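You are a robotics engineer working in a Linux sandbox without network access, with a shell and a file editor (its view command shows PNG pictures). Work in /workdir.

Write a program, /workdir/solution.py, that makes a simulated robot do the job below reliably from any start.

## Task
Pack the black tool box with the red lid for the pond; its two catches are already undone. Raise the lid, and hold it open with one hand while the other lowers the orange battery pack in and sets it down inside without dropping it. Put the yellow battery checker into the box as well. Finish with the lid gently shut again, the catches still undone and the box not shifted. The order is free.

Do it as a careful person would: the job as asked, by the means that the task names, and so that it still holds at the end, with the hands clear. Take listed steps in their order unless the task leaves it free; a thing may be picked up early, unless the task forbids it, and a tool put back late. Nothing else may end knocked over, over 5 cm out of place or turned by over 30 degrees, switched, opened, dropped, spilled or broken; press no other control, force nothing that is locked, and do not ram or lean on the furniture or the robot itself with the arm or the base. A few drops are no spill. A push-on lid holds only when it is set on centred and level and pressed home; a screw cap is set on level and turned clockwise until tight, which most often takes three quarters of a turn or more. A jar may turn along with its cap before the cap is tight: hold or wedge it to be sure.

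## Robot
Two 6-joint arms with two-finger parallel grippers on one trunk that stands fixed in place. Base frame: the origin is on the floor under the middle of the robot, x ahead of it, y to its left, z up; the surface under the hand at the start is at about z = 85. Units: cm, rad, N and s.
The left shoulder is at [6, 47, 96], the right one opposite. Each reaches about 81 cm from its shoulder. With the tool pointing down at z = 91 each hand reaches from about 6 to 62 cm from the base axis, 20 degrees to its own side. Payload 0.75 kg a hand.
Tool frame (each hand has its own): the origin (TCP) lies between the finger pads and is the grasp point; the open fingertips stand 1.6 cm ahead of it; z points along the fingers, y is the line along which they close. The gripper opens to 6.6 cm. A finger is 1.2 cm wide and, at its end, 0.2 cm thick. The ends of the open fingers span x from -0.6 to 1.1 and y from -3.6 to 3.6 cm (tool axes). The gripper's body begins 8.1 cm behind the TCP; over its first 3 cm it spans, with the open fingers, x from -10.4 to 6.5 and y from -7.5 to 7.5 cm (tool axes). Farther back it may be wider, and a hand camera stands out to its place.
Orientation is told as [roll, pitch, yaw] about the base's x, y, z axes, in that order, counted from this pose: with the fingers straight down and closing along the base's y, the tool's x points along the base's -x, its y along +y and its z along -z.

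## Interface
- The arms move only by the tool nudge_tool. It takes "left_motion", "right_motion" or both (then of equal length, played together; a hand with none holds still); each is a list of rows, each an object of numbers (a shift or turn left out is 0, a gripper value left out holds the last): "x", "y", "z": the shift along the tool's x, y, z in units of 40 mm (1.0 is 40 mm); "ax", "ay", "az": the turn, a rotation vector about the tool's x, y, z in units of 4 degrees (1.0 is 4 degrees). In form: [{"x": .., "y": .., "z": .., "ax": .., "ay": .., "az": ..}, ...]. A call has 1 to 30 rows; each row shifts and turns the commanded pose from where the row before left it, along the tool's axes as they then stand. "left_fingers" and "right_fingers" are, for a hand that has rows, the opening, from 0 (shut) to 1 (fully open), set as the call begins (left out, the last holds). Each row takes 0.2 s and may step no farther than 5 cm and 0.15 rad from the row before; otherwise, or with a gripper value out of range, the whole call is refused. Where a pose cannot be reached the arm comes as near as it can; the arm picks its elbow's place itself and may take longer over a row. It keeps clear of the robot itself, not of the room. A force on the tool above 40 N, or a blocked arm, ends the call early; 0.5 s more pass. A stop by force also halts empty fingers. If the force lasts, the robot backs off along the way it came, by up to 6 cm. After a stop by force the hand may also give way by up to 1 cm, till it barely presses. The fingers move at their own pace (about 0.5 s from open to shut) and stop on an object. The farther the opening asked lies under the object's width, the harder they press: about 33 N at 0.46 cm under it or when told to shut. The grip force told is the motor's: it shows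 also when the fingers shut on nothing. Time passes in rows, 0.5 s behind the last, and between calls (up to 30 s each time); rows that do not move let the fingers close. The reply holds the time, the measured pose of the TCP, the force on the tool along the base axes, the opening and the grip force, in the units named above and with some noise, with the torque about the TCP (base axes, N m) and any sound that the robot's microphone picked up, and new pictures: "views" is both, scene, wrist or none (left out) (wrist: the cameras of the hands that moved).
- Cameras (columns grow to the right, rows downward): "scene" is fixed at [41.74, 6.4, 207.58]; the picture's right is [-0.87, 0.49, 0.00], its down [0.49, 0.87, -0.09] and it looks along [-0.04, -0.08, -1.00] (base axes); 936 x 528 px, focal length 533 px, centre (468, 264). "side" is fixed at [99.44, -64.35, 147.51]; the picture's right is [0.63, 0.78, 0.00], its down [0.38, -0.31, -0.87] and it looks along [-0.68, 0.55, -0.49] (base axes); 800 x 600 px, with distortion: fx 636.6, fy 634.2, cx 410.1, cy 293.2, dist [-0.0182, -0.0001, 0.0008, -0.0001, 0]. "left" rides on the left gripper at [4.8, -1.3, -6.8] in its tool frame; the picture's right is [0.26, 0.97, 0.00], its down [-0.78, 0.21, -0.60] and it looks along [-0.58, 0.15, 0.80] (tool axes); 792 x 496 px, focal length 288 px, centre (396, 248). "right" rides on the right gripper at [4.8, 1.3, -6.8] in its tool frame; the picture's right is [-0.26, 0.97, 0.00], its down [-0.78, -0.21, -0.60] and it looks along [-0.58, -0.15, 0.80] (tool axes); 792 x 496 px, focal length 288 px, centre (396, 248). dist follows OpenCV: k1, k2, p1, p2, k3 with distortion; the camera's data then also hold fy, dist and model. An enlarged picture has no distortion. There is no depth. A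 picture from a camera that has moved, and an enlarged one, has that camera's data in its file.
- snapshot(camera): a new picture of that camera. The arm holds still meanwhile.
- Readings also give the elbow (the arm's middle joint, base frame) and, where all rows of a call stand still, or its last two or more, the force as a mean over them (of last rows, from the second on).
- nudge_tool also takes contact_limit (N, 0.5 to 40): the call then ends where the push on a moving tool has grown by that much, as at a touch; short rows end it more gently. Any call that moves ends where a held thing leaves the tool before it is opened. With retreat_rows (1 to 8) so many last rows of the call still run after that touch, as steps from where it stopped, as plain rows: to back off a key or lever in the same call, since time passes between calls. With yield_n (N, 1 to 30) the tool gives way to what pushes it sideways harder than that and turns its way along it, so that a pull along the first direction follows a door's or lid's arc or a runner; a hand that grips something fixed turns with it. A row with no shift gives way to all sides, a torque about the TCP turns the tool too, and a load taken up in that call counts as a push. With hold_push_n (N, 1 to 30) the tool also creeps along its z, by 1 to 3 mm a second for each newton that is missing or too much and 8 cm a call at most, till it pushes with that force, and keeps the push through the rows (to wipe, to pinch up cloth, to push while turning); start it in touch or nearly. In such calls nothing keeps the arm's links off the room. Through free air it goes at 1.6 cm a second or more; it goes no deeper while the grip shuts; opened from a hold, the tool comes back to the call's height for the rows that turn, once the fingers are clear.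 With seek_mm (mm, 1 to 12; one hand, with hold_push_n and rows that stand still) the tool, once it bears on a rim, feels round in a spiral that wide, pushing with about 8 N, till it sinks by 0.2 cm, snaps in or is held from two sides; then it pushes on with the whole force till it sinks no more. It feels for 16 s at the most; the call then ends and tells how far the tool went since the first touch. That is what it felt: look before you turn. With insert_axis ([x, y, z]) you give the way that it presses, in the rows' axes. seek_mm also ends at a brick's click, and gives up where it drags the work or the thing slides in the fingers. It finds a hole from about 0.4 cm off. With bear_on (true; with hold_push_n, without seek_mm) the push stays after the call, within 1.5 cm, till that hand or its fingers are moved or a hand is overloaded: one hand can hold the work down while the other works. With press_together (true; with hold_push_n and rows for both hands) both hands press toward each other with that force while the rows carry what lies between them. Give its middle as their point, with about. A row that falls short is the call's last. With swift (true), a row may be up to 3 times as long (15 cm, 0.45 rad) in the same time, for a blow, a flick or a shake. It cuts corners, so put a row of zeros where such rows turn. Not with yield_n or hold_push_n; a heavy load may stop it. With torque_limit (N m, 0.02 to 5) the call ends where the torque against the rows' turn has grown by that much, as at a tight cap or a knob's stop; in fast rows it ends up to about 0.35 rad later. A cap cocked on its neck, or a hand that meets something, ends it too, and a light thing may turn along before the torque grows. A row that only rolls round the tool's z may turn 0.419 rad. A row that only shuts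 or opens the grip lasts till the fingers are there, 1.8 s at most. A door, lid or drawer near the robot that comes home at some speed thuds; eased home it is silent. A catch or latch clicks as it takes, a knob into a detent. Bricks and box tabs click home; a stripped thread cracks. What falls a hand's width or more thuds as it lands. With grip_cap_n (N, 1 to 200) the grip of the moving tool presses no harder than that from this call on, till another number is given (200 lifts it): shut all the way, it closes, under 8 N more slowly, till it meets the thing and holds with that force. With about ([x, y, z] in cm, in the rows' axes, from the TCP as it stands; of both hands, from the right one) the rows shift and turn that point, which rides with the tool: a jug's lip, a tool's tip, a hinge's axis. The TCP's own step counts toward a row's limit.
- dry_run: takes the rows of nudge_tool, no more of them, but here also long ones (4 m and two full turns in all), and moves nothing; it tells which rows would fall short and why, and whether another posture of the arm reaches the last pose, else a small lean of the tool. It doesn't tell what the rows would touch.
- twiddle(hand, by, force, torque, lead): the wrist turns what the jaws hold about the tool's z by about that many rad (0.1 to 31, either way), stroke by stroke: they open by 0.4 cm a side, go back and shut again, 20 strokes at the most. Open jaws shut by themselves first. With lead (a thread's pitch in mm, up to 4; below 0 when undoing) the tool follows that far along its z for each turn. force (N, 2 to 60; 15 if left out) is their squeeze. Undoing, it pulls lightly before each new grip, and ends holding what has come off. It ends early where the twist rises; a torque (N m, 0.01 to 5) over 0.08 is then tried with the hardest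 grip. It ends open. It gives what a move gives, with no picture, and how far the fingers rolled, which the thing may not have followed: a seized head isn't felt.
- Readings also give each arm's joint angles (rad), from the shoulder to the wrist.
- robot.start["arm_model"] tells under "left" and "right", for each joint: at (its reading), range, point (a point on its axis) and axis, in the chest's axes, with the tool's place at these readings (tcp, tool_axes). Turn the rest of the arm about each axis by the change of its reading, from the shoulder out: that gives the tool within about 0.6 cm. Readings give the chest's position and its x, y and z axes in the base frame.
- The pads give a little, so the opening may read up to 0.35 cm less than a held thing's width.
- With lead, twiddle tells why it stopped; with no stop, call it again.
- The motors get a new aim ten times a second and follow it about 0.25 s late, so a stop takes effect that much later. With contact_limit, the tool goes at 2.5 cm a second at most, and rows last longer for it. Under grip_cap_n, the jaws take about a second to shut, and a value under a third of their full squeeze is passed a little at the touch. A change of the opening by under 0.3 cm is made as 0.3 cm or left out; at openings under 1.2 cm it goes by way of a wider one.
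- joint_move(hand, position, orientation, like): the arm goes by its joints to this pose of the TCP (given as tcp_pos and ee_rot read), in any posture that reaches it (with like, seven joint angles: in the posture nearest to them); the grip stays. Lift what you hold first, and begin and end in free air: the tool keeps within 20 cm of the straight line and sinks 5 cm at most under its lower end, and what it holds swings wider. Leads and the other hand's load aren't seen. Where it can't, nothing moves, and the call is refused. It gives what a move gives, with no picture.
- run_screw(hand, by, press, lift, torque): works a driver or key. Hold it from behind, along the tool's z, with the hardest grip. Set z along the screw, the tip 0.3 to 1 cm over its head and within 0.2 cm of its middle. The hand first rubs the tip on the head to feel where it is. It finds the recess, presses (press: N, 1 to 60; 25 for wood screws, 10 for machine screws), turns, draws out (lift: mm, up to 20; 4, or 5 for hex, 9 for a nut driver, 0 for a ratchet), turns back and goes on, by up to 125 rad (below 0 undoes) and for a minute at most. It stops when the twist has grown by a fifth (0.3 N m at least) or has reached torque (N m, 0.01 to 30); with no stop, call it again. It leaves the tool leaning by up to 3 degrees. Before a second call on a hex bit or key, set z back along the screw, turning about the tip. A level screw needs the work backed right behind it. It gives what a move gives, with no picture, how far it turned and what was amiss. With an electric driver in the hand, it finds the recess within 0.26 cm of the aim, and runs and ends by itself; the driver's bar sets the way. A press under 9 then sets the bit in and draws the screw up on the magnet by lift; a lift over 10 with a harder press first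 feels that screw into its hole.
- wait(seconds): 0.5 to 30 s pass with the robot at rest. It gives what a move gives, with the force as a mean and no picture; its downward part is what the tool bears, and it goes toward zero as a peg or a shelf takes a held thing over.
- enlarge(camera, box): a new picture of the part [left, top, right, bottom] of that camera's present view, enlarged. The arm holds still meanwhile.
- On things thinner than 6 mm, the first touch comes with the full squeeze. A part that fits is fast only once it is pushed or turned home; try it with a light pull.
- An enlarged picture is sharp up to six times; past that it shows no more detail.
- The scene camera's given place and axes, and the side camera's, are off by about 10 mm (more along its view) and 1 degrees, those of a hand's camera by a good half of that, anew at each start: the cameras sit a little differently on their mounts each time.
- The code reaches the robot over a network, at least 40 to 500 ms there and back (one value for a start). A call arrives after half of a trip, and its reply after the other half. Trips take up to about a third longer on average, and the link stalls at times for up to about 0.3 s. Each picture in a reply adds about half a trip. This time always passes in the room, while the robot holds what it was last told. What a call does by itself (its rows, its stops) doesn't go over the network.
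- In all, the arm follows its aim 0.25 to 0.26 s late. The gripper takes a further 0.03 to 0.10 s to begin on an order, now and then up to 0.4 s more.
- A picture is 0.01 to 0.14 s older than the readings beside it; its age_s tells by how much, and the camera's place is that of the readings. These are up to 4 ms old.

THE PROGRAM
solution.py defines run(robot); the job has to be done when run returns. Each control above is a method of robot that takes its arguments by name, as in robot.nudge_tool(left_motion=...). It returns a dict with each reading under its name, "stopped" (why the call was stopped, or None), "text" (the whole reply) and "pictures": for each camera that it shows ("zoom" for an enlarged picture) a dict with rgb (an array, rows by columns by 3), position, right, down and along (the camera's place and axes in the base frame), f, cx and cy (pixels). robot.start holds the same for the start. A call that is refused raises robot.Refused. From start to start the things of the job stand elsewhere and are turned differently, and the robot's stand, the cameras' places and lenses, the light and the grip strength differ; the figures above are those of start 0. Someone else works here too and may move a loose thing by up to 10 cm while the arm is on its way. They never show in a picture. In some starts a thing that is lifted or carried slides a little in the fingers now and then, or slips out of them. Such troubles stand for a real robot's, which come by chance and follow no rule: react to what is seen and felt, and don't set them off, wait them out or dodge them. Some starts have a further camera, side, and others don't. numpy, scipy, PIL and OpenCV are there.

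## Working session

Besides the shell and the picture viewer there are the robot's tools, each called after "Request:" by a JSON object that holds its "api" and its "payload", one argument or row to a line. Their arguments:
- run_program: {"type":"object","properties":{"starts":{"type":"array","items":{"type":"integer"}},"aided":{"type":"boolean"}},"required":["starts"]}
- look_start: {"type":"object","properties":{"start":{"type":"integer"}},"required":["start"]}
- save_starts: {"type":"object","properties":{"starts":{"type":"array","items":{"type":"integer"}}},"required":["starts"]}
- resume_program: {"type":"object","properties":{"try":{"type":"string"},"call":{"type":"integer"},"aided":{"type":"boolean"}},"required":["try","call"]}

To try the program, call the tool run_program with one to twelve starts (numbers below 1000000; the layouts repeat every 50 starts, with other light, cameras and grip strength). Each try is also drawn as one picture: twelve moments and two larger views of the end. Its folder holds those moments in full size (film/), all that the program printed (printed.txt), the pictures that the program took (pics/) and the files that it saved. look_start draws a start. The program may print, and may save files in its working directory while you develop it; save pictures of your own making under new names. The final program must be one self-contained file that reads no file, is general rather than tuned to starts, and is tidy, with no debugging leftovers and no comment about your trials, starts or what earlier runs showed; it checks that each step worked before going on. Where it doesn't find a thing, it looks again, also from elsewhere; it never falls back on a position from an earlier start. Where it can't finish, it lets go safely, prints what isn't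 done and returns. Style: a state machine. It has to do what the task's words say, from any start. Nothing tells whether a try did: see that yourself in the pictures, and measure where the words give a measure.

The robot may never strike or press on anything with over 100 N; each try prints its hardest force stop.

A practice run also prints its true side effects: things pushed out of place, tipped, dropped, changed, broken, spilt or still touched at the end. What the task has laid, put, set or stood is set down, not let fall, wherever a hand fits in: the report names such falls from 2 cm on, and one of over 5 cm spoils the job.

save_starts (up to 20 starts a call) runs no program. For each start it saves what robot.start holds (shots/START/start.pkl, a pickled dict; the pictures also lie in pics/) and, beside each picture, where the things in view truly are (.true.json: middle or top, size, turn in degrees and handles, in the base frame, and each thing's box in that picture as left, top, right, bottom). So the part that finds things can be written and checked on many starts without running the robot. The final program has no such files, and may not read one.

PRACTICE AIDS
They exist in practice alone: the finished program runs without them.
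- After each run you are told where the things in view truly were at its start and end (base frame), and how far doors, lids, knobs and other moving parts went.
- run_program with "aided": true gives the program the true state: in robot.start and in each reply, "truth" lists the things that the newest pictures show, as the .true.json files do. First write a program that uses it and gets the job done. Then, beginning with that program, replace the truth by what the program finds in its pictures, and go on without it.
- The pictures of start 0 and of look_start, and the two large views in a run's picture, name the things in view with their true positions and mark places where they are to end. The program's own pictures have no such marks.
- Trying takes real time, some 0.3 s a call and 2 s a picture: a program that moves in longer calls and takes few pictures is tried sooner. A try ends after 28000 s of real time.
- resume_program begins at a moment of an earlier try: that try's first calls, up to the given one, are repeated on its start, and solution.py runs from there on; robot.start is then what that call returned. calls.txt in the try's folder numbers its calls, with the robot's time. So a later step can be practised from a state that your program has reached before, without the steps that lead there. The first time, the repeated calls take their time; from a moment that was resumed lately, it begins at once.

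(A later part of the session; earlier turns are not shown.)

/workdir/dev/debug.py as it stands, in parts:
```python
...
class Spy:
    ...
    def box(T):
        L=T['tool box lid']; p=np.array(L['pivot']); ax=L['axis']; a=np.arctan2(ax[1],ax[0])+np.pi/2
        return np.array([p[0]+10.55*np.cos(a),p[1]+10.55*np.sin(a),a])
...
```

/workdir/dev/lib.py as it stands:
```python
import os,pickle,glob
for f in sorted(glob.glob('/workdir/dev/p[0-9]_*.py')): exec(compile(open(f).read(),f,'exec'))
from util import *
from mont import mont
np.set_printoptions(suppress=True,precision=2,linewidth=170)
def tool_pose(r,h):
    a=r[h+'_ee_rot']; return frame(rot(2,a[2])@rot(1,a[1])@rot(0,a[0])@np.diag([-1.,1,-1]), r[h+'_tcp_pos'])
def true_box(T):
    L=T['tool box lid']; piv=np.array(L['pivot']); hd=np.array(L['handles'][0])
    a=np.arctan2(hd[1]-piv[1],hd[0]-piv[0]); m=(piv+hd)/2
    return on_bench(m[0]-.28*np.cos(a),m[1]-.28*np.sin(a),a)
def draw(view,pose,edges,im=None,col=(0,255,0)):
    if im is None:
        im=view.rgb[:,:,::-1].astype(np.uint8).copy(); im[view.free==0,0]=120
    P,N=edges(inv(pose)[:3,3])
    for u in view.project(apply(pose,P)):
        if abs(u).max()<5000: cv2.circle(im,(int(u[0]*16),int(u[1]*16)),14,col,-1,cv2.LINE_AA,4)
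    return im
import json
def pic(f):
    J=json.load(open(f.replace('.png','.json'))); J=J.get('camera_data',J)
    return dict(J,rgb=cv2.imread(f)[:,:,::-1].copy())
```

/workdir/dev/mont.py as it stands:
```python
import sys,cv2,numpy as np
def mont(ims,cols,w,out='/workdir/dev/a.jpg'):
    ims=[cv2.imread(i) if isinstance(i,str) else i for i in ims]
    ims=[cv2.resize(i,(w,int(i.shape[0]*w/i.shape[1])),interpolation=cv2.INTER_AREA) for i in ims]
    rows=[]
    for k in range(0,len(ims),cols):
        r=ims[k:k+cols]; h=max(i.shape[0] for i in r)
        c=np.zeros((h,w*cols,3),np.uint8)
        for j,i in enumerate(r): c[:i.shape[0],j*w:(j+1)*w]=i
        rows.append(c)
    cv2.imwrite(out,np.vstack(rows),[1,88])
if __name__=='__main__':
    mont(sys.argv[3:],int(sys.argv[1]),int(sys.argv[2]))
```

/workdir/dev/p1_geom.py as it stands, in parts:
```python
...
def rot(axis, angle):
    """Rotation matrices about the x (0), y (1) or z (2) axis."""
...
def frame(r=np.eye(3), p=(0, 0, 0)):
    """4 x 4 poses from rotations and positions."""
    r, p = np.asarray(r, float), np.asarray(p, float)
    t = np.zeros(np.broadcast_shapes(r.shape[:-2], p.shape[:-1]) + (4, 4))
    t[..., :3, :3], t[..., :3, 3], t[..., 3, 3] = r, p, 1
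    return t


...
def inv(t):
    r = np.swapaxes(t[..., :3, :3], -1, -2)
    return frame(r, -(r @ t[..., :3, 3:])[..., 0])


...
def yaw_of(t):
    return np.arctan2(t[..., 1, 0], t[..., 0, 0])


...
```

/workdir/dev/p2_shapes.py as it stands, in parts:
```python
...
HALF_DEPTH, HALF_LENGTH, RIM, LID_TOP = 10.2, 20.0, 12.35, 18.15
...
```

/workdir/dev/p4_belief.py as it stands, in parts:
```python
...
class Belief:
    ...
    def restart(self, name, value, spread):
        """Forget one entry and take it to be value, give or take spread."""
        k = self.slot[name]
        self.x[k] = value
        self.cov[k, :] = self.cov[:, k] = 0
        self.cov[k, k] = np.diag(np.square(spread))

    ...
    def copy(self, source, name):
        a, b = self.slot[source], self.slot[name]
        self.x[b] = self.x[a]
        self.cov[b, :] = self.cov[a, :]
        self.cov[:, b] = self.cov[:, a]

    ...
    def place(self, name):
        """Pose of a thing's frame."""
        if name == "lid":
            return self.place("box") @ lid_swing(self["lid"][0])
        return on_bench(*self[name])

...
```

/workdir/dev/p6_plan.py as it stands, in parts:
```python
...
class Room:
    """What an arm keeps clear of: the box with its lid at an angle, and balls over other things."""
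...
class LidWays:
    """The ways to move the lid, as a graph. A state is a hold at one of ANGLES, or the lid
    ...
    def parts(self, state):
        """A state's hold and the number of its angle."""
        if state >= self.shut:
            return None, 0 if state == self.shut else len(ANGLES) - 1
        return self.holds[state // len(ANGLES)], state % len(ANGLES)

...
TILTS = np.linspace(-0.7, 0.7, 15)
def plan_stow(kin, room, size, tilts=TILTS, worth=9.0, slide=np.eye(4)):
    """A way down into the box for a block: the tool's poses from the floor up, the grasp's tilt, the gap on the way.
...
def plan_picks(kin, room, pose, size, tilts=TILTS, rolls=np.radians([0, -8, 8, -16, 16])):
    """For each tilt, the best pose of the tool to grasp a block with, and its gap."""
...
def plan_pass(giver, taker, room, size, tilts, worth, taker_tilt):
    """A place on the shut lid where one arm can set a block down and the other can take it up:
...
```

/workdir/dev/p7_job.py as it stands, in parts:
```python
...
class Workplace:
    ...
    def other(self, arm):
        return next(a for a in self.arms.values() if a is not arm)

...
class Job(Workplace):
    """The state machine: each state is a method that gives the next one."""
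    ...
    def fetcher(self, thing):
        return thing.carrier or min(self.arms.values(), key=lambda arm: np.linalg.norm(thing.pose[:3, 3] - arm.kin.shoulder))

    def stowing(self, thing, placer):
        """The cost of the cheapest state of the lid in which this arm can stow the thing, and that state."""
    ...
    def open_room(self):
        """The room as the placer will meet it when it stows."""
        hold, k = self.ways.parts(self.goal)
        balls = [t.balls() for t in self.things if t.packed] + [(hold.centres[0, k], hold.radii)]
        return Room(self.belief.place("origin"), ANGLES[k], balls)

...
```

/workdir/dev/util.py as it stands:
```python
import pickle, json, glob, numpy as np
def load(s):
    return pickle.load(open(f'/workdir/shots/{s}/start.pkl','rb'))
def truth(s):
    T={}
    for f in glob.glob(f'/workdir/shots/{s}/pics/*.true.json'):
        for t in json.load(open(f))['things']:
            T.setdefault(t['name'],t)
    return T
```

Request:
{"api": "run_program", "payload": {
  "starts": [10,0],
  "aided": true
}}

```text
start 10: the program ran to its end; ended at 407 s after 202 calls; force stops 0; side effects: none; picture: runs/009_start10/film.png
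truly, at the start (base frame, cm): tool box lid middle [40.6, -0.4, 101.7], turned to -0.0 degrees (shut 0.0, open 105.0); radio battery pack middle [50.9, -28.1, 87.5], turned 12.0 degrees; tool box middle [40.4, -0.4, 91.1], turned -89.0 degrees; battery checker middle [40.1, 28.6, 86.5], turned -123.0 degrees; vice jaw middle [28.0, -67.0, 92.0], slid to 0.0 (shut 0.0, open 8.0); vice screw bar middle [20.5, -67.0, 89.6], turned to 0.0 degrees (shut 0.0, open 200.0); right tool box catch middle [28.1, -11.7, 93.7], turned to 100.0 degrees (shut 0.0, open 100.0); hull end cap middle [58.5, 55.0, 85.8], turned -90.0 degrees; brass nut middle [60.2, -54.6, 86.6], turned 2.0 degrees; left tool box catch middle [28.0, 10.7, 93.7], turned to 100.0 degrees (shut 0.0, open 100.0); deck hatch plate middle [60.0, -41.0, 85.3], turned -90.0 degrees; steel parts dish middle [60.0, -58.0, 87.1], turned -90.0 degrees; brass nut middle [62.2, -55.0, 86.6], turned -90.0 degrees; rudder push rod middle [69.6, 43.4, 95.9], slid to -0.0 (shut 0.0, open 0.7); tray power lead middle [61.2, 25.5, 92.1], turned to 0.0 degrees (shut 0.0, open -25.0); rudder servo wheel middle [65.8, 29.3, 95.4], turned to 0.0 degrees (shut 0.0, open 45.0)
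truly, at the end (base frame, cm): tool box lid middle [40.5, -0.3, 101.7], turned to -0.0 degrees (shut 0.0, open 105.0); radio battery pack middle [44.0, -3.1, 87.9], turned 32.0 degrees; tool box middle [40.3, -0.3, 91.1], turned -89.0 degrees; battery checker middle [38.6, 6.0, 86.9], turned -146.0 degrees; vice jaw middle [28.0, -67.0, 92.0], slid to 0.0 (shut 0.0, open 8.0); vice screw bar middle [20.5, -67.0, 89.6], turned to 0.0 degrees (shut 0.0, open 200.0); right tool box catch middle [28.2, -11.7, 93.7], turned to 100.0 degrees (shut 0.0, open 100.0); hull end cap middle [58.5, 55.0, 85.8], turned -90.0 degrees; brass nut middle [60.2, -54.6, 86.6], turned 2.0 degrees; deck hatch plate middle [60.0, -41.0, 85.3], turned -90.0 degrees; left tool box catch middle [27.8, 10.7, 93.7], turned to 100.0 degrees (shut 0.0, open 100.0); steel parts dish middle [60.0, -58.0, 87.1], turned -90.0 degrees; brass nut middle [62.2, -55.0, 86.6], turned -90.0 degrees; rudder push rod middle [69.6, 43.4, 95.9], slid to -0.0 (shut 0.0, open 0.7)
truly, parts that move: tool box lid turns from 0 (shut) to 105 (open) degrees: -0 at the start, -0 to 91.1 on the way, -0 at the end; vice jaw slides from 0 (shut) to 80 (open) mm: 0 at the start, 0 to 0 on the way, 0 at the end; vice screw bar turns from 0 (shut) to 200 (open) degrees: 0 at the start, 0 to 0 on the way, 0 at the end; right tool box catch turns from 0 (shut) to 100 (open) degrees: 100 at the start, 100 to 100 on the way, 100 at the end; left tool box catch turns from 0 (shut) to 100 (open) degrees: 100 at the start, 100 to 100 on the way, 100 at the end; rudder push rod slides from 0 (shut) to 7 (open) mm: -0 at the start, -0 to -0 on the way, -0 at the end; tray power lead turns from 0 (shut) to -25 (open) degrees: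 0 at the start, 0 to 0 on the way, 0 at the end; rudder servo wheel turns from 0 (shut) to 45 (open) degrees: 0 at the start, 0 to 0 on the way, 0 at the end
The box is packed and shut.

start 0: the program ran to its end; ended at 962 s after 238 calls; force stops 0; side effects: none; picture: runs/009_start0/film.png
truly, at the start (base frame, cm): tool box lid middle [43.5, -10.4, 101.7], turned to -0.0 degrees (shut 0.0, open 105.0); radio battery pack middle [50.0, -43.3, 87.5], turned 104.0 degrees; tool box middle [43.7, -10.4, 91.1], turned 93.0 degrees; battery checker middle [47.4, 34.3, 86.5], turned 81.0 degrees; vice jaw middle [28.0, -72.0, 92.0], slid to 0.0 (shut 0.0, open 8.0); vice screw bar middle [20.5, -72.0, 89.6], turned to 0.0 degrees (shut 0.0, open 200.0); hull end cap middle [58.5, 50.0, 85.8], turned -90.0 degrees; deck hatch plate middle [60.0, -46.0, 85.3], turned -90.0 degrees; left tool box catch middle [56.5, -21.0, 93.7], turned to 100.0 degrees (shut 0.0, open 100.0); brass nut middle [60.2, -59.6, 86.6], turned 2.0 degrees; steel parts dish middle [60.0, -63.0, 87.1], turned -90.0 degrees
truly, at the end (base frame, cm): tool box lid middle [43.5, -10.4, 101.7], turned to -0.0 degrees (shut 0.0, open 105.0); radio battery pack middle [50.0, -43.3, 87.5], turned 104.0 degrees; tool box middle [43.7, -10.4, 91.1], turned 93.0 degrees; battery checker middle [47.4, 34.3, 86.5], turned 81.0 degrees; vice jaw middle [28.0, -72.0, 92.0], slid to 0.0 (shut 0.0, open 8.0); vice screw bar middle [20.5, -72.0, 89.6], turned to 0.0 degrees (shut 0.0, open 200.0); hull end cap middle [58.5, 50.0, 85.8], turned -90.0 degrees; deck hatch plate middle [60.0, -46.0, 85.3], turned -90.0 degrees; left tool box catch middle [56.5, -21.0, 93.7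], turned to 100.0 degrees (shut 0.0, open 100.0); brass nut middle [60.2, -59.6, 86.6], turned 2.0 degrees; steel parts dish middle [60.0, -63.0, 87.1], turned -90.0 degrees; rudder push rod middle [69.6, 38.4, 95.9], slid to -0.0 (shut 0.0, open 0.7); brass nut middle [62.2, -60.0, 86.6], turned -90.0 degrees
truly, parts that move: tool box lid turns from 0 (shut) to 105 (open) degrees: -0 at the start, -0 to -0 on the way, -0 at the end; vice jaw slides from 0 (shut) to 80 (open) mm: 0 at the start, 0 to 0 on the way, 0 at the end; vice screw bar turns from 0 (shut) to 200 (open) degrees: 0 at the start, 0 to 0 on the way, 0 at the end; left tool box catch turns from 0 (shut) to 100 (open) degrees: 100 at the start, 100 to 100 on the way, 100 at the end; right tool box catch turns from 0 (shut) to 100 (open) degrees: 100 at the start, 100 to 100 on the way, 100 at the end; tray power lead turns from 0 (shut) to -25 (open) degrees: 0 at the start, 0 to 0 on the way, 0 at the end; rudder servo wheel turns from 0 (shut) to 45 (open) degrees: 0 at the start, 0 to 0 on the way, 0 at the end; plane servo wheel turns from 0 (shut) to 45 (open) degrees: -0 at the start, -0 to -0 on the way, -0 at the end
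Setback: no place on the lid that both arms reach
Setback: no place on the lid that both arms reach
Setback: no place on the lid that both arms reach
Setback: no place on the lid that both arms reach
Setback: no place on the lid that both arms reach
Setback: no place on the lid that both arms reach
Setback: no place on the lid that both arms reach
Setback: no place on the lid that both arms reach
Setback: no place on the lid that both arms reach
Setback: no place on the lid that both arms reach
Setback: no place on the lid that both arms reach
Not done: the pack isn't in the box; the checker isn't in the box
```

```bash
cd /workdir; cat runs/009_start10/log.txt | cut -c1-190; head -40 runs/009_start0/log.txt | cut -c1-170
```

```text
      fit 0 True 97 0.93 [-0.4 -0.   0.4] [-0.3  0.4  0.3]
      fit 0 True 95 0.91 [-0.4 -0.   0.3] [ 0.2  0.3 -0.2]
      fit 1 True 187 0.75 [ 0.3  0.6 -0.3] [-0.9 -0.2  0.2]
      fit 2 True 177 0.71 [ 0.6  0.8 -0.2] [-0.4  0.2 -0.3]
      fit 4 True 114 0.8 [ 2.3 -0.5 -3.6] [ 1.4 -0.2  1. ]
      fit 7 True 176 0.72 [-0.3 -0.5  0.2] [-0.  -0.3 -0.5]
      fit 10 True 131 0.75 [ 0.4 -0.5  0.3] [-0.2 -0.   0.1]
      fit 13 True 126 0.77 [ 1.7 -0.6  0.4] [ 1.2  1.4 -0.8]
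      fit 16 True 147 0.75 [ 0.2 -0.5 -1.2] [-0.5  0.6 -0.4]
      fit 19 True 82 0.68 [-0.2 -0.2 -0.3] [0.  0.1 0.1]
#20 survey box [41.19 -0.02  3.16] true [40.85 -0.41  3.15] off [-1.   0.1 -0.   3.8 -0.8 -3.2] [-0.1 -0.   0.   0.7 -2.  -0.2] [lid -0.0 shift [0. 0.] 0.0]
#20 choose find  [lid -0.0 shift [0. 0.] 0.0]
#22 see_thing False h5.1 L0.0 pack bel [ 51.57 -28.19] 10 true [50.9, -28.1, 87.5] 12.0 tilt 0 foot 85.0 [lid -0.0 shift [0. 0.] 0.0]
#23 see_thing False h5.1 L0.0 pack bel [ 51.57 -28.19] 10 true [50.9, -28.1, 87.5] 12.0 tilt 0 foot 85.0 [lid -0.0 shift [0. 0.] 0.0]
      fit 25 True 84 1.0 [0.  0.2 4. ] [ 0.1  0.1 -0.2]
#25 see_thing True h5.1 L0.0 pack bel [ 52.01 -27.22] 14 true [50.9, -28.1, 87.5] 12.0 tilt 0 foot 85.0 [lid -0.0 shift [0. 0.] 0.0]
#25 choose find  [lid -0.0 shift [0. 0.] 0.0]
      fit 27 True 72 0.69 [ 0.3  0.  -2.3] [ 0.  -0.3 -0.2]
#27 see_thing True h2.4 L0.0 checker bel [40.7  28.69] 58 true [40.1, 28.6, 86.5] -123.0 tilt 0 foot 85.0 [lid -0.0 shift [0. 0.] 0.0]
      stow plan 80 tilt 25 gap 3.36 [-2.72 10.07]
      stow plan 90 tilt 24 gap 3.38 [2.76 6.55]
      stow plan 100 tilt 25 gap 3.43 [2.94 6.21]
      stow plan 80 tilt 24 gap 2.65 [-2.06 -4.42]
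      stow plan 90 tilt 23 gap 2.7 [-1.96 -6.8 ]
      stow plan 100 tilt 23 gap 2.73 [-1.92 -6.4 ]
#27 choose open pack right l+side 90 [lid -0.0 shift [0. 0.] 0.0]
      fit 31 True 177 0.71 [ 0.   0.2 -0. ] [-0.1  0.  -0. ]
      fit 32 True 67 0.56 [-0.3 -0.1 -0.5] [-0.2  0.2 -0.3]
      fit 34 True 73 0.43 [-0.3  0.1  0.1] [ 0.  -0.1  0.1]
#38 pinch r+lip w 0.78 err [-0.12 -0.09  0.01] [lid 0.6 shift [0. 0.] 0.0]
      fit 42 True 184 0.79 [-0.  -0.3 -0.1] [ 0.1 -0.1  0. ]
#42 turn_lid r+lip 20 w 0.78 bel lid 20.3 shift [-0.03  0.06] -0.1 [lid 20.6 shift [0.1 0. ] 0.0]
      fit 47 True 164 0.77 [-0.2 -0.9 -0.2] [ 0.4 -0.1 -0.1]
#47 turn_lid r+lip 40 w 0.78 bel lid 40.9 shift [-0.34  0.04] -0.3 [lid 40.6 shift [-0.1   0.11] -0.6]
      fit 50 True 135 0.64 [0.  0.1 0. ] [-0.  -0.1 -0. ]
      fit 51 True 31 0.89 [ 0.2 -0.2 -0.4] [ 0.  -0.1 -0.1]
      fit 53 True 33 0.92 [ 0.1  0.  -0.1] [-0.   0.   0.1]
#57 pinch l+side w 0.39 err [ 0.21  0.11 -0.01] [lid 39.9 shift [-0.    0.11] -0.6]
      fit 60 True 180 0.81 [-0.1  0.8 -0.2] [-0.3 -0.1 -0.1]
#60 unpinch r+lip bel lid 40.0 shift [-0.25  0.17] -0.6 [lid 39.7 shift [-0.    0.11] -0.6]
      fit 66 True 105 0.85 [-0.8  0.8 -0.4] [-0.3 -0.2  0.1]
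#66 turn_lid l+side 65 w 0.39 bel lid 64.2 shift [0.22 0.15] -0.9 [lid 65.1 shift [0.1  0.11] -1.1]
      fit 70 True 107 0.91 [-0.4 -0.1 -0. ] [ 0. -0.  0.]
#70 turn_lid l+side 90 w 0.39 bel lid 90.1 shift [0.03 0.02] -0.4 [lid 90.3 shift [-0.    0.01] -0.6]
      stow plan 90 tilt 29 gap 2.64 [-2.65  7.06]
      fit 72 True 78 0.93 [-0.   0.   3.1] [ 0. -0. -0.]
#72 see_thing True h5.1 L0.0 pack bel [ 51.93 -27.63] 13 true [50.9, -28.1, 87.5] 12.0 tilt 0 foot 85.0 [lid 90.5 shift [-0.    0.01] -0.6]
      fit 76 True 67 0.8 [-0.1 -0.   2.3] [ 0. -0. -0.]
#76 see_thing True h5.1 L0.0 pack bel [ 51.91 -27.71] 12 true [50.9, -28.1, 87.5] 12.0 tilt 0 foot 85.0 [lid 90.5 shift [-0.    0.01] -0.6]
      fit 84 True 34 0.77 [-0.  -3.2 -0. ] [ 0.1 -0.   0.4]
#84 see_load [0.1  0.38] 3 true tilt 14 [lid 90.7 shift [-0.    0.01] -0.6]
#84 pick True right tilt 29 w 2.76 pack bel [0.1  0.38] 3 true [51.1, -28.3, 95.9] 9.0 tilt 14 foot 93.0 [lid 90.7 shift [-0.    0.01] -0.6]
      fit 85 True 36 0.82 [-0.  -0.2 -0. ] [ 0. -0. -0.]
#85 see_load [0.1  0.37] 3 true tilt 14 [lid 90.7 shift [-0.    0.01] -0.6]
      stow plan 90 tilt 29 gap 3.31 [-2.71  3.13]
      fit 93 True 37 0.8 [-0. -2. -0.] [ 0.1 -0.  -0. ]
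#93 see_load [0.03 0.36] 5 true tilt 2 [lid 90.8 shift [-0.    0.01] -0.6]
#95 leave z 85.35 pack bel [44.64 -2.73] 32 true [43.9, -3.2, 88.0] 30.0 tilt 1 foot 85.4 [lid 90.8 shift [-0.    0.01] -0.6]
      fit 105 True 47 0.9 [-0.1  0.1  1.8] [-0.3 -0.1 -0. ]
#105 see_thing True h5.1 L0.4 pack bel [44.38 -2.7 ] 32 true [43.9, -3.2, 87.9] 30.0 tilt 0 foot 85.4 [lid 90.9 shift [-0.    0.01] -0.6]
      stow plan 80 tilt 22 gap 2.68 [-1.87 -7.45]
      stow plan 90 tilt 23 gap 2.73 [ 1.98 -6.32]
      stow plan 100 tilt 17 gap 2.44 [ 1.58 -7.83]
#105 choose open checker left r+side 90 [lid 90.9 shift [-0.    0.01] -0.6]
      fit 107 True 43 0.49 [-0. -0.  0.] [ 0. -0.  0.]
      fit 108 True 26 0.81 [ 0.2  0.3 -0.1] [ 0.2  0.1 -0. ]
      fit 110 True 31 0.89 [-0. -0. -0.] [-0.1  0.   0. ]
#114 pinch r+side w 0.39 err [ 0.09 -0.12  0.1 ] [lid 91.0 shift [-0.    0.01] -0.6]
      fit 117 True 80 0.91 [-0.  -0.8 -0. ] [0.2 0.  0.1]
#117 unpinch l+side bel lid 90.8 shift [ 0.02 -0.02] -0.4 [lid 91.0 shift [-0.    0.01] -0.6]
      stow plan 90 tilt 23 gap 2.73 [ 1.98 -6.32]
      fit 119 True 80 0.77 [ 0.2  0.  -2.8] [-0.2  0.1 -0.2]
#119 see_thing True h2.4 L0.0 checker bel [40.47 28.78] 57 true [40.1, 28.6, 86.5] -123.0 tilt 0 foot 85.0 [lid 91.1 shift [-0.1   0.01] -0.6]
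      fit 123 True 78 0.75 [ 0.3  0.1 -2.6] [-0.2  0.1 -0.2]
#123 see_thing True h2.4 L0.0 checker bel [40.49 28.69] 57 true [40.1, 28.6, 86.5] -123.0 tilt 0 foot 85.0 [lid 91.1 shift [-0.1   0.01] -0.6]
      fit 129 True 44 0.59 [ 0.   1.3 -0.1] [ 0.1  0.  -0.2]
#129 see_load [ 0.06 -0.18] -1 true tilt 1 [lid 91.1 shift [-0.1   0.01] -0.6]
#129 pick True left tilt 23 w 5.13 checker bel [ 0.06 -0.18] -1 true [39.9, 28.4, 94.2] -122.0 tilt 1 foot 92.6 [lid 91.1 shift [-0.1   0.01] -0.6]
      fit 130 True 43 0.57 [ 0. -0. -0.] [-0.  0.  0.]
#130 see_load [ 0.05 -0.17] -1 true tilt 1 [lid 91.1 shift [-0.1   0.01] -0.6]
      stow plan 91 tilt 23 gap 2.72 [ 1.98 -6.36]
      fit 138 True 39 0.53 [ 0.  -0.8 -0. ] [ 0.1 -0.  -0.1]
#138 see_load [ 0.07 -0.24] -1 true tilt 0 [lid 91.1 shift [-0.1  -0.09] -0.6]
#141 leave z 85.14 checker bel [38.69  5.89] -147 true [38.7, 5.9, 86.9] -147.0 tilt 0 foot 85.4 [lid 91.1 shift [-0.1  -0.09] -0.6]
      fit 153 True 101 0.97 [0.1 0.1 2.4] [-0.1 -0.1 -0.1]
#153 see_thing True h2.4 L0.4 checker bel [39.07  6.14] 32 true [38.7, 5.9, 86.9] -147.0 tilt 0 foot 85.4 [lid 91.1 shift [-0.1  -0.09] -0.6]
#153 choose shut  [lid 91.1 shift [-0.1  -0.09] -0.6]
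      fit 159 True 115 0.88 [-0.5 -0.2 -0.2] [0.  0.3 0.1]
#159 turn_lid r+side 65 w 0.39 bel lid 65.6 shift [ 0.03 -0.3 ] -0.5 [lid 66.5 shift [-0.1   0.01] -0.6]
      fit 163 True 199 0.83 [ 0.  -0.3  0. ] [ 0.1 -0.3 -0. ]
#163 turn_lid r+side 40 w 0.39 bel lid 40.3 shift [-0.12  0.27] 0.0 [lid 40.0 shift [0.1 0.3] 0.0]
      fit 167 True 108 0.49 [0. 0. 0.] [ 0. -0. -0.]
      fit 168 True 109 0.93 [ 0.5  1.3 -0.3] [-0.7  0.7  0.3]
      fit 170 True 147 0.97 [ 0.1  0.2 -0.1] [0.1 0.  0.1]
#177 pinch l+lip w 0.81 err [ 0.05 -0.3  -0.03] [lid 37.5 shift [0.5 0.4] 0.0]
      fit 181 True 182 0.81 [-0.1  1.8 -0.1] [-0.8 -0.1 -0. ]
#181 unpinch r+side bel lid 38.0 shift [0.38 0.4 ] -0.1 [lid 38.0 shift [0.5 0.4] 0.0]
      fit 188 True 198 0.84 [0.2 1.7 0.6] [-0.2 -0.2 -0.4]
#188 turn_lid l+lip 19 w 0.81 bel lid 17.3 shift [-0.19  0.2 ] 0.7 [lid 17.9 shift [-0.2   0.19] 0.6]
      fit 192 True 165 0.71 [0.  0.3 0.6] [ 0.2 -0.2 -0. ]
#192 turn_lid l+lip 0 w 0.83 bel lid -0.3 shift [-0.23  0.18] 0.6 [lid 0.4 shift [-0.3   0.19] 0.6]
      fit 196 True 166 0.71 [ 0.  -0.2  0.7] [ 0.1 -0.1  0. ]
#196 turn_lid l+lip 0 w 0.83 bel lid 0.2 shift [-0.02  0.11] 0.7 [lid 0.8 shift [-0.1   0.09] 0.6]
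      fit 199 True 183 0.73 [ 0.   0.7 -0. ] [-0.2 -0.  -0.1]
#199 unpinch l+lip bel lid -0.5 shift [0.02 0.11] 0.7 [lid -0.0 shift [-0.1   0.09] 0.6]
      fit 202 True 182 0.73 [ 0.   0.1 -0. ] [-0.  0. -0.]
#202 shut bel lid -0.6 shift [0.02 0.11] 0.7 [lid -0.0 shift [-0.1   0.09] 0.6]
calls 202 pics 60 real 509 cpu 36
      fit 0 True 100 0.96 [-0.1 -0.3  0.1] [-0.4  0.  -0.4]
      fit 0 True 95 0.91 [ 0.2 -0.3  0.1] [ 0.2 -0.1 -0.2]
      fit 1 True 178 0.8 [0.1 0.3 0.1] [-0.6  0.2 -0.6]
      fit 2 True 157 0.7 [ 0.2  0.2 -0.1] [-0.   0.  -0.1]
      fit 4 True 124 0.7 [-0.1 -1.3  1.5] [-0.2 -1.4  0.4]
      fit 7 True 165 0.71 [1.3 0.2 1.2] [ 1.   1.2 -1.2]
      fit 9 True 109 0.58 [-0.4  0.3  0.5] [0.1 0.2 0.1]
      fit 12 True 135 0.77 [ 1.8  2.3 -1.8] [-0.9  1.8 -0.2]
      fit 14 True 119 0.73 [ 1.4 -0.3 -2.5] [ 0.4 -0.6  0.3]
      fit 17 True 157 0.75 [ 0.8  0.4 -0.5] [ 0.1  0.1 -0.1]
#19 survey box [ 43.94 -10.95   0.04] true [ 43.24 -10.48   0.04] off [ 0.9  0.3 -0.4 -0.5  0.7  0.5] [-0.  -0.2 -0.1 -1.  -0.7 -4.2] [lid -0.0 shift [0. 0.] 0.0]
#19 choose find  [lid -0.0 shift [0. 0.] 0.0]
#21 see_thing False h5.1 L0.0 pack bel [ 51.02 -44.19] 110 true [50.0, -43.3, 87.5] 104.0 tilt 0 foot 85.0 [lid -0.0 shift [0. 0.] 0.0]
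      fit 22 True 81 0.96 [ 0.3 -0.  -5.8] [ 0.   0.1 -0.2]
#22 see_thing True h5.1 L0.0 pack bel [ 50.69 -43.55] 104 true [50.0, -43.3, 87.5] 104.0 tilt 0 foot 85.0 [lid -0.0 shift [0. 0.] 0.0]
#22 choose find  [lid -0.0 shift [0. 0.] 0.0]
#24 see_thing False h2.4 L0.0 checker bel [48.25 33.54] 80 true [47.4, 34.3, 86.5] 81.0 tilt 0 foot 85.0 [lid -0.0 shift [0. 0.] 0.0]
#25 see_thing False h2.4 L0.0 checker bel [48.25 33.54] 80 true [47.4, 34.3, 86.5] 81.0 tilt 0 foot 85.0 [lid -0.0 shift [0. 0.] 0.0]
      fit 27 True 73 0.7 [ 0.2 -0.   0.4] [ 0.  -0.2 -0.1]
#27 see_thing True h2.4 L0.0 checker bel [48.06 34.2 ] 80 true [47.4, 34.3, 86.5] 81.0 tilt 0 foot 85.0 [lid -0.0 shift [0. 0.] 0.0]
      stow plan 80 tilt -21 gap -0.32 [  1.97 -12.78]
      stow plan 90 tilt -17 gap 0.12 [  1.29 -12.96]
      stow plan 100 tilt 39 gap 1.3 [-2.57 -7.91]
      stow plan 80 tilt -9 gap 0.87 [ 0.19 14.07]
      stow plan 90 tilt 39 gap 1.88 [-2.57  6.8 ]
      stow plan 100 tilt 36 gap 1.85 [2.33 7.34]
      stow plan 80 tilt 17 gap 0.32 [0.88 8.71]
      stow plan 90 tilt 39 gap 1.52 [-1.03  5.61]
      stow plan 100 tilt 37 gap 1.65 [2.09 5.78]
#27 choose pass_over pack left r+bar 90 [lid -0.0 shift [0. 0.] 0.0]
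      stow plan 90 tilt 39 gap 1.88 [-2.57  6.8 ]
#28 setback no place on the lid that both arms reach -> recover [lid -0.0 shift [0. 0.] 0.0]
#30 recover survey state 638 bel lid 0.0 shift [0. 0.] 0.0 [lid -0.0 shift [0. 0.] 0.0]
      fit 31 True 177 0.79 [ 0.   0.1 -0.1] [-0.5  0.3  0. ]
      fit 32 True 157 0.7 [ 0.1  0.1 -0. ] [ 0.  0. -0.]
      fit 34 True 127 0.69 [-0.4 -0.6  0.1] [ 0.2 -0.4  0.6]
      fit 37 True 164 0.7 [ 0.5 -0.2  0.1] [ 0.4  0.3 -0.5]
      fit 39 True 120 0.66 [ 0.6 -0.6 -0. ] [ 0.2  0.5 -0.3]
      fit 42 True 136 0.74 [ 0.1 -0.5  0.4] [0.2 0.3 0.1]
      fit 44 True 91 0.73 [ 0.9 -0.3 -0. ] [-0.1  0.4  0.3]
```

```bash
cd /workdir/dev; cat > an9.py <<'E'
from lib import *
import types,time,sys
def job(s):
    st=load(s); T=truth(s)
    j=Job(types.SimpleNamespace(start=st,snapshot=lambda camera:st)); b=true_box(T)
    j.belief.restart('box',[b[0,3],b[1,3],yaw_of(b)],[.1,.1,.01]); j.belief.copy('box','origin')
    for t,n in zip(j.things,('radio battery pack','battery checker')):
        j.belief.restart(t.name,[*T[n]['centre'][:2],np.radians(T[n]['yaw'])],[.1,.1,.01]); t.found=True
    j.ways=LidWays(j.arms,b); j.lid_state=j.ways.shut
    return j
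def hs(j,g):
    if g is None: return '-'
    h,k=j.ways.parts(g); return f"{h.hand[0]}{'+-'[h.bend<0]}{h.part}{5*k}"
if __name__=='__main__':
  for s in map(int,sys.argv[1:]):
    j=job(s); b=j.belief['box']; o=f'{s}: box {b[0]:.0f},{b[1]:.0f},{np.degrees(b[2]):.0f} |'
    for t in j.things:
        for a in (j.fetcher(t),j.other(j.fetcher(t))):
            c,g=j.stowing(t,a); o+=f' {t.name[0]}{a.hand[0]} {c:.1f} {hs(j,g)}'
            if g is not None:
                j.goal=g; o+=' g%.1f'%plan_stow(a.kin,j.open_room(),t.size)[2]
            if c<4: break
        o+=' |'
    print(o,flush=True)
E
(python3 an9.py $(seq 0 19) > /tmp/a1 &  python3 an9.py $(seq 20 39) > /tmp/a2; wait); cat /tmp/a1 /tmp/a2
```

```text
0: box 43,-10,3 | pr 4.6 l+bar100 g1.4 pl 4.1 r+bar90 g2.2 | cl 1.4 r+bar90 g2.0 |
1: box 41,-0,180 | pr 3.4 l+side90 g3.5 | cl 3.4 r+side90 g2.7 |
2: box 43,-8,179 | pr 3.4 l+side80 g3.4 | cl 3.8 r+front80 g2.4 |
3: box 39,-2,-5 | pr 1.2 l+bar80 g2.4 | cl 1.2 r+bar90 g2.1 |
4: box 43,-5,-3 | pr 2.1 l+bar90 g2.4 | cl 1.1 r+bar100 g2.3 |
5: box 37,4,-166 | pr 3.5 l+side80 g3.3 | cl 3.6 r+front80 g2.7 |
6: box 45,-1,180 | pr 3.6 l+side80 g3.3 | cl 3.7 r+side80 g2.6 |
7: box 44,-3,164 | pr 3.6 l+front80 g3.4 | cl 3.7 r+side80 g2.6 |
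8: box 38,8,7 | pr 1.1 l+bar100 g2.4 | cl 2.0 r+bar90 g2.5 |
9: box 43,-4,-84 | pr 3.1 l-bar80 g3.3 | cl inf - cr 6.1 l-bar80 g2.5 |
10: box 41,-0,-179 | pr 3.4 l+side80 g3.2 | cl 3.4 r+side90 g2.7 |
11: box 41,4,-170 | pr 3.5 l+side80 g3.4 | cl 3.6 r+front80 g2.7 |
12: box 42,-5,-175 | pr 3.4 l+side80 g3.4 | cl 3.7 r+front80 g2.6 |
13: box 39,-18,83 | pr inf - pl inf - | cl inf - cr inf - |
14: box 41,-4,172 | pr 3.6 l+front80 g3.4 | cl 3.5 r+side80 g2.6 |
15: box 36,-8,0 | pr 1.1 l+bar100 g2.7 | cl 1.0 r+bar80 g2.3 |
16: box 35,5,179 | pr 3.4 l+side90 g3.4 | cl 3.1 r+side80 g2.7 |
17: box 42,-0,-88 | pr 2.4 l+bar80 g3.2 | cl inf - cr 5.4 l+bar80 g2.7 |
18: box 43,-12,175 | pr 3.4 l+side80 g3.4 | cl 5.2 r+front80 g2.3 cr inf - |
19: box 40,-6,-176 | pr 3.3 l+side80 g3.5 | cl 3.6 r+front80 g2.7 |
20: box 41,-3,3 | pr 1.2 l+bar100 g2.5 | cl 1.2 r+bar100 g2.5 |
21: box 42,-1,-161 | pr 3.6 l+side80 g3.3 | cl 3.8 r+front80 g2.6 |
22: box 38,-1,178 | pr 3.4 l+side90 g3.5 | cl 3.4 r+side80 g2.6 |
23: box 44,4,-178 | pr 3.7 l+side90 g3.3 | cl 3.5 r+side80 g2.7 |
24: box 50,0,177 | pr 3.9 l+front80 g3.2 | cl 3.8 r+side80 g2.6 |
25: box 42,-5,100 | pr inf - pl 4.1 r+bar80 g2.9 | cl 1.1 r+bar80 g2.4 |
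26: box 36,-5,-174 | pr 3.3 l+side80 g3.4 | cl 3.6 r+front80 g2.7 |
27: box 38,-2,-6 | pr 1.2 l+bar80 g2.4 | cl 1.1 r+bar100 g2.3 |
28: box 51,-0,180 | pr 3.9 l+side80 g3.3 | cl 3.9 r+side80 g2.6 |
29: box 32,-3,-174 | pr 3.3 l+side80 g3.4 | cl 2.8 r+side90 g2.7 |
30: box 47,-3,-170 | pr 3.6 l+side80 g3.3 | cl 4.0 r+front80 g2.5 |
31: box 46,-0,180 | pr 3.6 l+side80 g3.3 | cl 3.7 r+side80 g2.5 |
32: box 42,2,173 | pr 3.6 l+front80 g3.3 | cl 3.4 r+side80 g2.6 |
33: box 39,2,-4 | pr 1.1 l+bar80 g2.5 | cl 1.1 r+bar90 g2.2 |
34: box 43,-4,-10 | pr 2.6 l+bar80 g2.2 | cl 1.5 r+bar100 g1.9 |
35: box 41,-5,180 | pr 3.4 l+side80 g3.3 | cl 3.6 r+side90 g2.7 |
36: box 38,-4,-176 | pr 3.3 l+side80 g3.4 | cl 3.5 r+front80 g2.7 |
37: box 33,2,15 | pr 1.2 l+bar100 g2.2 | cl 1.2 r+bar80 g2.9 |
38: box 48,-3,176 | pr 3.7 l+side80 g3.3 | cl 3.9 r+side80 g2.6 |
39: box 51,-0,180 | pr 3.9 l+side80 g3.3 | cl 3.9 r+side80 g2.6 |
```

```bash
cd /workdir/dev; cat > an10.py <<'E'
from an9 import *
for s,k in ((0,0),(9,1),(17,1),(25,0),(13,0)):
    j=job(s); t=j.things[k]; g=j.fetcher(t); p=j.other(g)
    c,j.goal=j.stowing(t,p)
    tt=plan_stow(p.kin,j.open_room(),t.size)[1] if j.goal is not None else 0.4
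    room=Room(j.belief.place('box'),0.0)
    worth=plan_picks(g.kin,j.room(g,t),t.pose,t.size)[1]
    print(s,'taker tilt',round(np.degrees(tt)),'worth',worth.round(1))
    for x,y in [(0,-14),(0,14),(5,0),(-5,0),(5,7),(5,-7),(-5,7),(-5,-7)]:
        o=f'  {x},{y}: '
        for yaw in np.arange(4)*np.pi/4:
            pose=room.box@frame(rot(2,yaw),[x,y,LID_TOP])
            o+='| t%.1f (%.1f) g%.1f '%(plan_picks(p.kin,room,pose,t.size,np.array([tt]),np.zeros(1))[1][0],plan_picks(p.kin,room,pose,t.size,TILTS,np.zeros(1))[1].max(),plan_picks(g.kin,room,pose,t.size,TILTS,np.zeros(1))[1].max())
        print(o)
    t0=time.time()
    try: r=plan_pass(g.kin,p.kin,room,t.size,TILTS,worth,tt); print('OK',(inv(room.box)@r[0])[:3,3],r[1],time.time()-t0)
    except Trouble as e: print(e)
E
python3 an10.py
```

```text
0 taker tilt 40 worth [3.5 3.5 3.5 3.5 3.5 3.5 3.5 3.5 3.5 3.5 3.5 3.5 3.5 3.5 3.5]
  0,-14: | t-8.7 (-8.6) g-4.6 | t-8.7 (-8.6) g-4.6 | t-8.6 (-8.6) g-4.9 | t-8.6 (-8.6) g-5.1 
  0,14: | t-6.0 (-6.0) g-8.6 | t-8.6 (-8.6) g-5.8 | t-5.5 (-5.5) g-8.6 | t-5.2 (-5.1) g-8.6 
  5,0: | t-8.6 (-8.6) g-5.4 | t-8.6 (-8.6) g-5.1 | t-8.6 (-8.6) g-5.8 | t-8.6 (-8.6) g-8.6 
  -5,0: | t-8.6 (-8.6) g-4.9 | t-8.6 (-8.6) g-4.6 | t-8.6 (-8.6) g-4.9 | t-8.6 (-8.6) g-8.6 
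  5,7: | t-8.6 (-8.6) g-8.6 | t-8.6 (-8.6) g-5.5 | t-8.6 (-8.6) g-8.6 | t-8.6 (-8.6) g-8.6 
  5,-7: | t-8.6 (-8.6) g-5.0 | t-8.6 (-8.6) g-4.8 | t-8.6 (-8.6) g-5.5 | t-8.6 (-8.6) g-8.6 
  -5,7: | t-8.6 (-8.6) g-5.5 | t-8.6 (-8.6) g-4.9 | t-5.8 (-5.7) g-5.2 | t-5.6 (-5.5) g-8.6 
  -5,-7: | t-8.6 (-8.6) g-4.6 | t-8.6 (-8.6) g-4.6 | t-8.6 (-8.6) g-4.7 | t-8.6 (-8.6) g-5.2 
no place on the lid that both arms reach
9 taker tilt 22 worth [2.8 3.5 3.5 3.5 3.5 3.5 3.5 3.5 3.5 3.5 3.5 3.5 3.5 3.5 3.5]
  0,-14: | t-5.0 (-4.7) g-5.2 | t-8.6 (-5.6) g-5.3 | t-5.2 (-5.0) g-8.6 | t-4.9 (-4.6) g-8.6 
  0,14: | t-8.6 (-8.6) g-8.6 | t-8.6 (-8.6) g-8.6 | t-8.6 (-8.6) g-8.6 | t-8.6 (-8.6) g-8.6 
  5,0: | t-8.6 (-5.4) g-8.6 | t-8.6 (-8.6) g-8.6 | t-5.7 (-5.2) g-8.6 | t-5.4 (-4.9) g-8.6 
  -5,0: | t-8.6 (-8.6) g-5.6 | t-8.6 (-8.6) g-5.3 | t-8.6 (-8.6) g-8.6 | t-8.6 (-5.5) g-8.6 
  5,7: | t-8.6 (-8.6) g-8.6 | t-8.6 (-8.6) g-8.6 | t-8.6 (-5.8) g-8.6 | t-8.6 (-5.4) g-8.6 
  5,-7: | t-5.1 (-4.9) g-8.6 | t-8.6 (-8.6) g-8.6 | t-5.1 (-4.9) g-8.6 | t-4.9 (-4.6) g-8.6 
  -5,7: | t-8.6 (-8.6) g-8.6 | t-8.6 (-8.6) g-5.8 | t-8.6 (-8.6) g-8.6 | t-8.6 (-8.6) g-8.6 
  -5,-7: | t-8.6 (-5.4) g-5.1 | t-8.6 (-8.6) g-5.0 | t-8.6 (-5.8) g-6.1 | t-5.8 (-5.0) g-8.6 
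no place on the lid that both arms reach
17 taker tilt 23 worth [2.3 3.1 3.5 3.5 3.5 3.5 3.5 3.5 3.5 3.5 3.5 3.5 3.5 3.1 3.1]
  0,-14: | t-5.2 (-4.8) g-4.9 | t-8.6 (-5.8) g-4.9 | t-8.6 (-5.5) g-5.8 | t-5.1 (-4.7) g-5.9 
  0,14: | t-8.6 (-8.6) g-8.6 | t-8.6 (-8.6) g-8.6 | t-8.6 (-8.6) g-8.6 | t-8.6 (-8.6) g-8.6 
  5,0: | t-8.6 (-5.4) g-8.6 | t-8.6 (-8.6) g-6.0 | t-8.6 (-5.5) g-8.6 | t-5.6 (-4.9) g-8.6 
  -5,0: | t-8.6 (-8.6) g-5.4 | t-8.6 (-8.6) g-5.0 | t-8.6 (-8.6) g-5.7 | t-8.6 (-5.8) g-8.6 
  5,7: | t-8.6 (-8.6) g-8.6 | t-8.6 (-8.6) g-8.6 | t-8.6 (-6.1) g-8.6 | t-8.6 (-5.4) g-8.6 
  5,-7: | t-5.2 (-4.9) g-5.7 | t-8.6 (-8.6) g-5.5 | t-5.5 (-5.2) g-8.6 | t-5.1 (-4.7) g-8.6 
  -5,7: | t-8.6 (-8.6) g-6.2 | t-8.6 (-8.6) g-5.4 | t-8.6 (-8.6) g-8.6 | t-8.6 (-8.6) g-8.6 
  -5,-7: | t-8.6 (-5.6) g-4.9 | t-8.6 (-8.6) g-4.7 | t-8.6 (-8.6) g-5.4 | t-8.6 (-5.3) g-8.6 
no place on the lid that both arms reach
25 taker tilt 26 worth [ 3.5  3.5  3.5  3.5  3.5  3.   2.1  1.1  0.2 -0.6  0.8  2.3  3.1  3.5  3.5]
  0,-14: | t-8.6 (-8.6) g-8.6 | t-8.6 (-8.6) g-8.6 | t-8.6 (-8.6) g-8.6 | t-8.6 (-8.6) g-8.6 
  0,14: | t-8.6 (-5.3) g-4.7 | t-8.6 (-5.6) g-5.5 | t-8.6 (-8.6) g-4.8 | t-8.6 (-8.6) g-4.5 
  5,0: | t-8.6 (-5.5) g-8.6 | t-8.6 (-5.3) g-8.6 | t-8.6 (-8.6) g-6.0 | t-8.6 (-8.6) g-5.3 
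  -5,0: | t-8.6 (-8.6) g-5.4 | t-8.6 (-8.6) g-8.6 | t-8.6 (-8.6) g-5.0 | t-8.6 (-8.6) g-4.8 
  5,7: | t-5.6 (-5.1) g-5.3 | t-5.7 (-5.1) g-8.6 | t-8.6 (-8.6) g-5.4 | t-8.6 (-8.6) g-4.9 
  5,-7: | t-8.6 (-8.6) g-8.6 | t-8.6 (-5.8) g-8.6 | t-8.6 (-8.6) g-8.6 | t-8.6 (-8.6) g-8.6 
  -5,7: | t-8.6 (-8.6) g-4.8 | t-8.6 (-8.6) g-8.6 | t-8.6 (-8.6) g-4.7 | t-8.6 (-8.6) g-4.6 
  -5,-7: | t-8.6 (-8.6) g-8.6 | t-8.6 (-8.6) g-8.6 | t-8.6 (-8.6) g-5.6 | t-8.6 (-8.6) g-5.3 
no place on the lid that both arms reach
13 taker tilt 23 worth [3.5 3.5 3.5 3.5 3.5 3.5 3.5 3.5 3.5 3.5 3.5 3.5 3.5 3.5 3.5]
  0,-14: | t-8.6 (-8.6) g-5.6 | t-8.6 (-8.6) g-8.6 | t-8.6 (-8.6) g-5.2 | t-8.6 (-8.6) g-4.9 
  0,14: | t-8.6 (-8.6) g-4.5 | t-8.6 (-8.6) g-4.6 | t-8.6 (-8.6) g-4.6 | t-8.6 (-8.6) g-4.5 
  5,0: | t-8.6 (-8.6) g-4.8 | t-8.6 (-8.6) g-8.6 | t-8.6 (-8.6) g-4.9 | t-8.6 (-8.6) g-4.6 
  -5,0: | t-8.6 (-8.6) g-4.6 | t-8.6 (-8.6) g-4.9 | t-8.6 (-8.6) g-4.6 | t-8.6 (-8.6) g-4.5 
  5,7: | t-8.6 (-8.6) g-4.6 | t-8.6 (-8.6) g-5.1 | t-8.6 (-8.6) g-4.8 | t-8.6 (-8.6) g-4.5 
  5,-7: | t-8.6 (-8.6) g-5.2 | t-8.6 (-8.6) g-8.6 | t-8.6 (-8.6) g-5.2 | t-8.6 (-8.6) g-4.8 
  -5,7: | t-8.6 (-8.6) g-4.5 | t-8.6 (-8.6) g-4.6 | t-8.6 (-8.6) g-4.5 | t-8.6 (-8.6) g-4.5 
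  -5,-7: | t-8.6 (-8.6) g-4.8 | t-8.6 (-8.6) g-5.4 | t-8.6 (-8.6) g-4.7 | t-8.6 (-8.6) g-4.6 
no place on the lid that both arms reach
```

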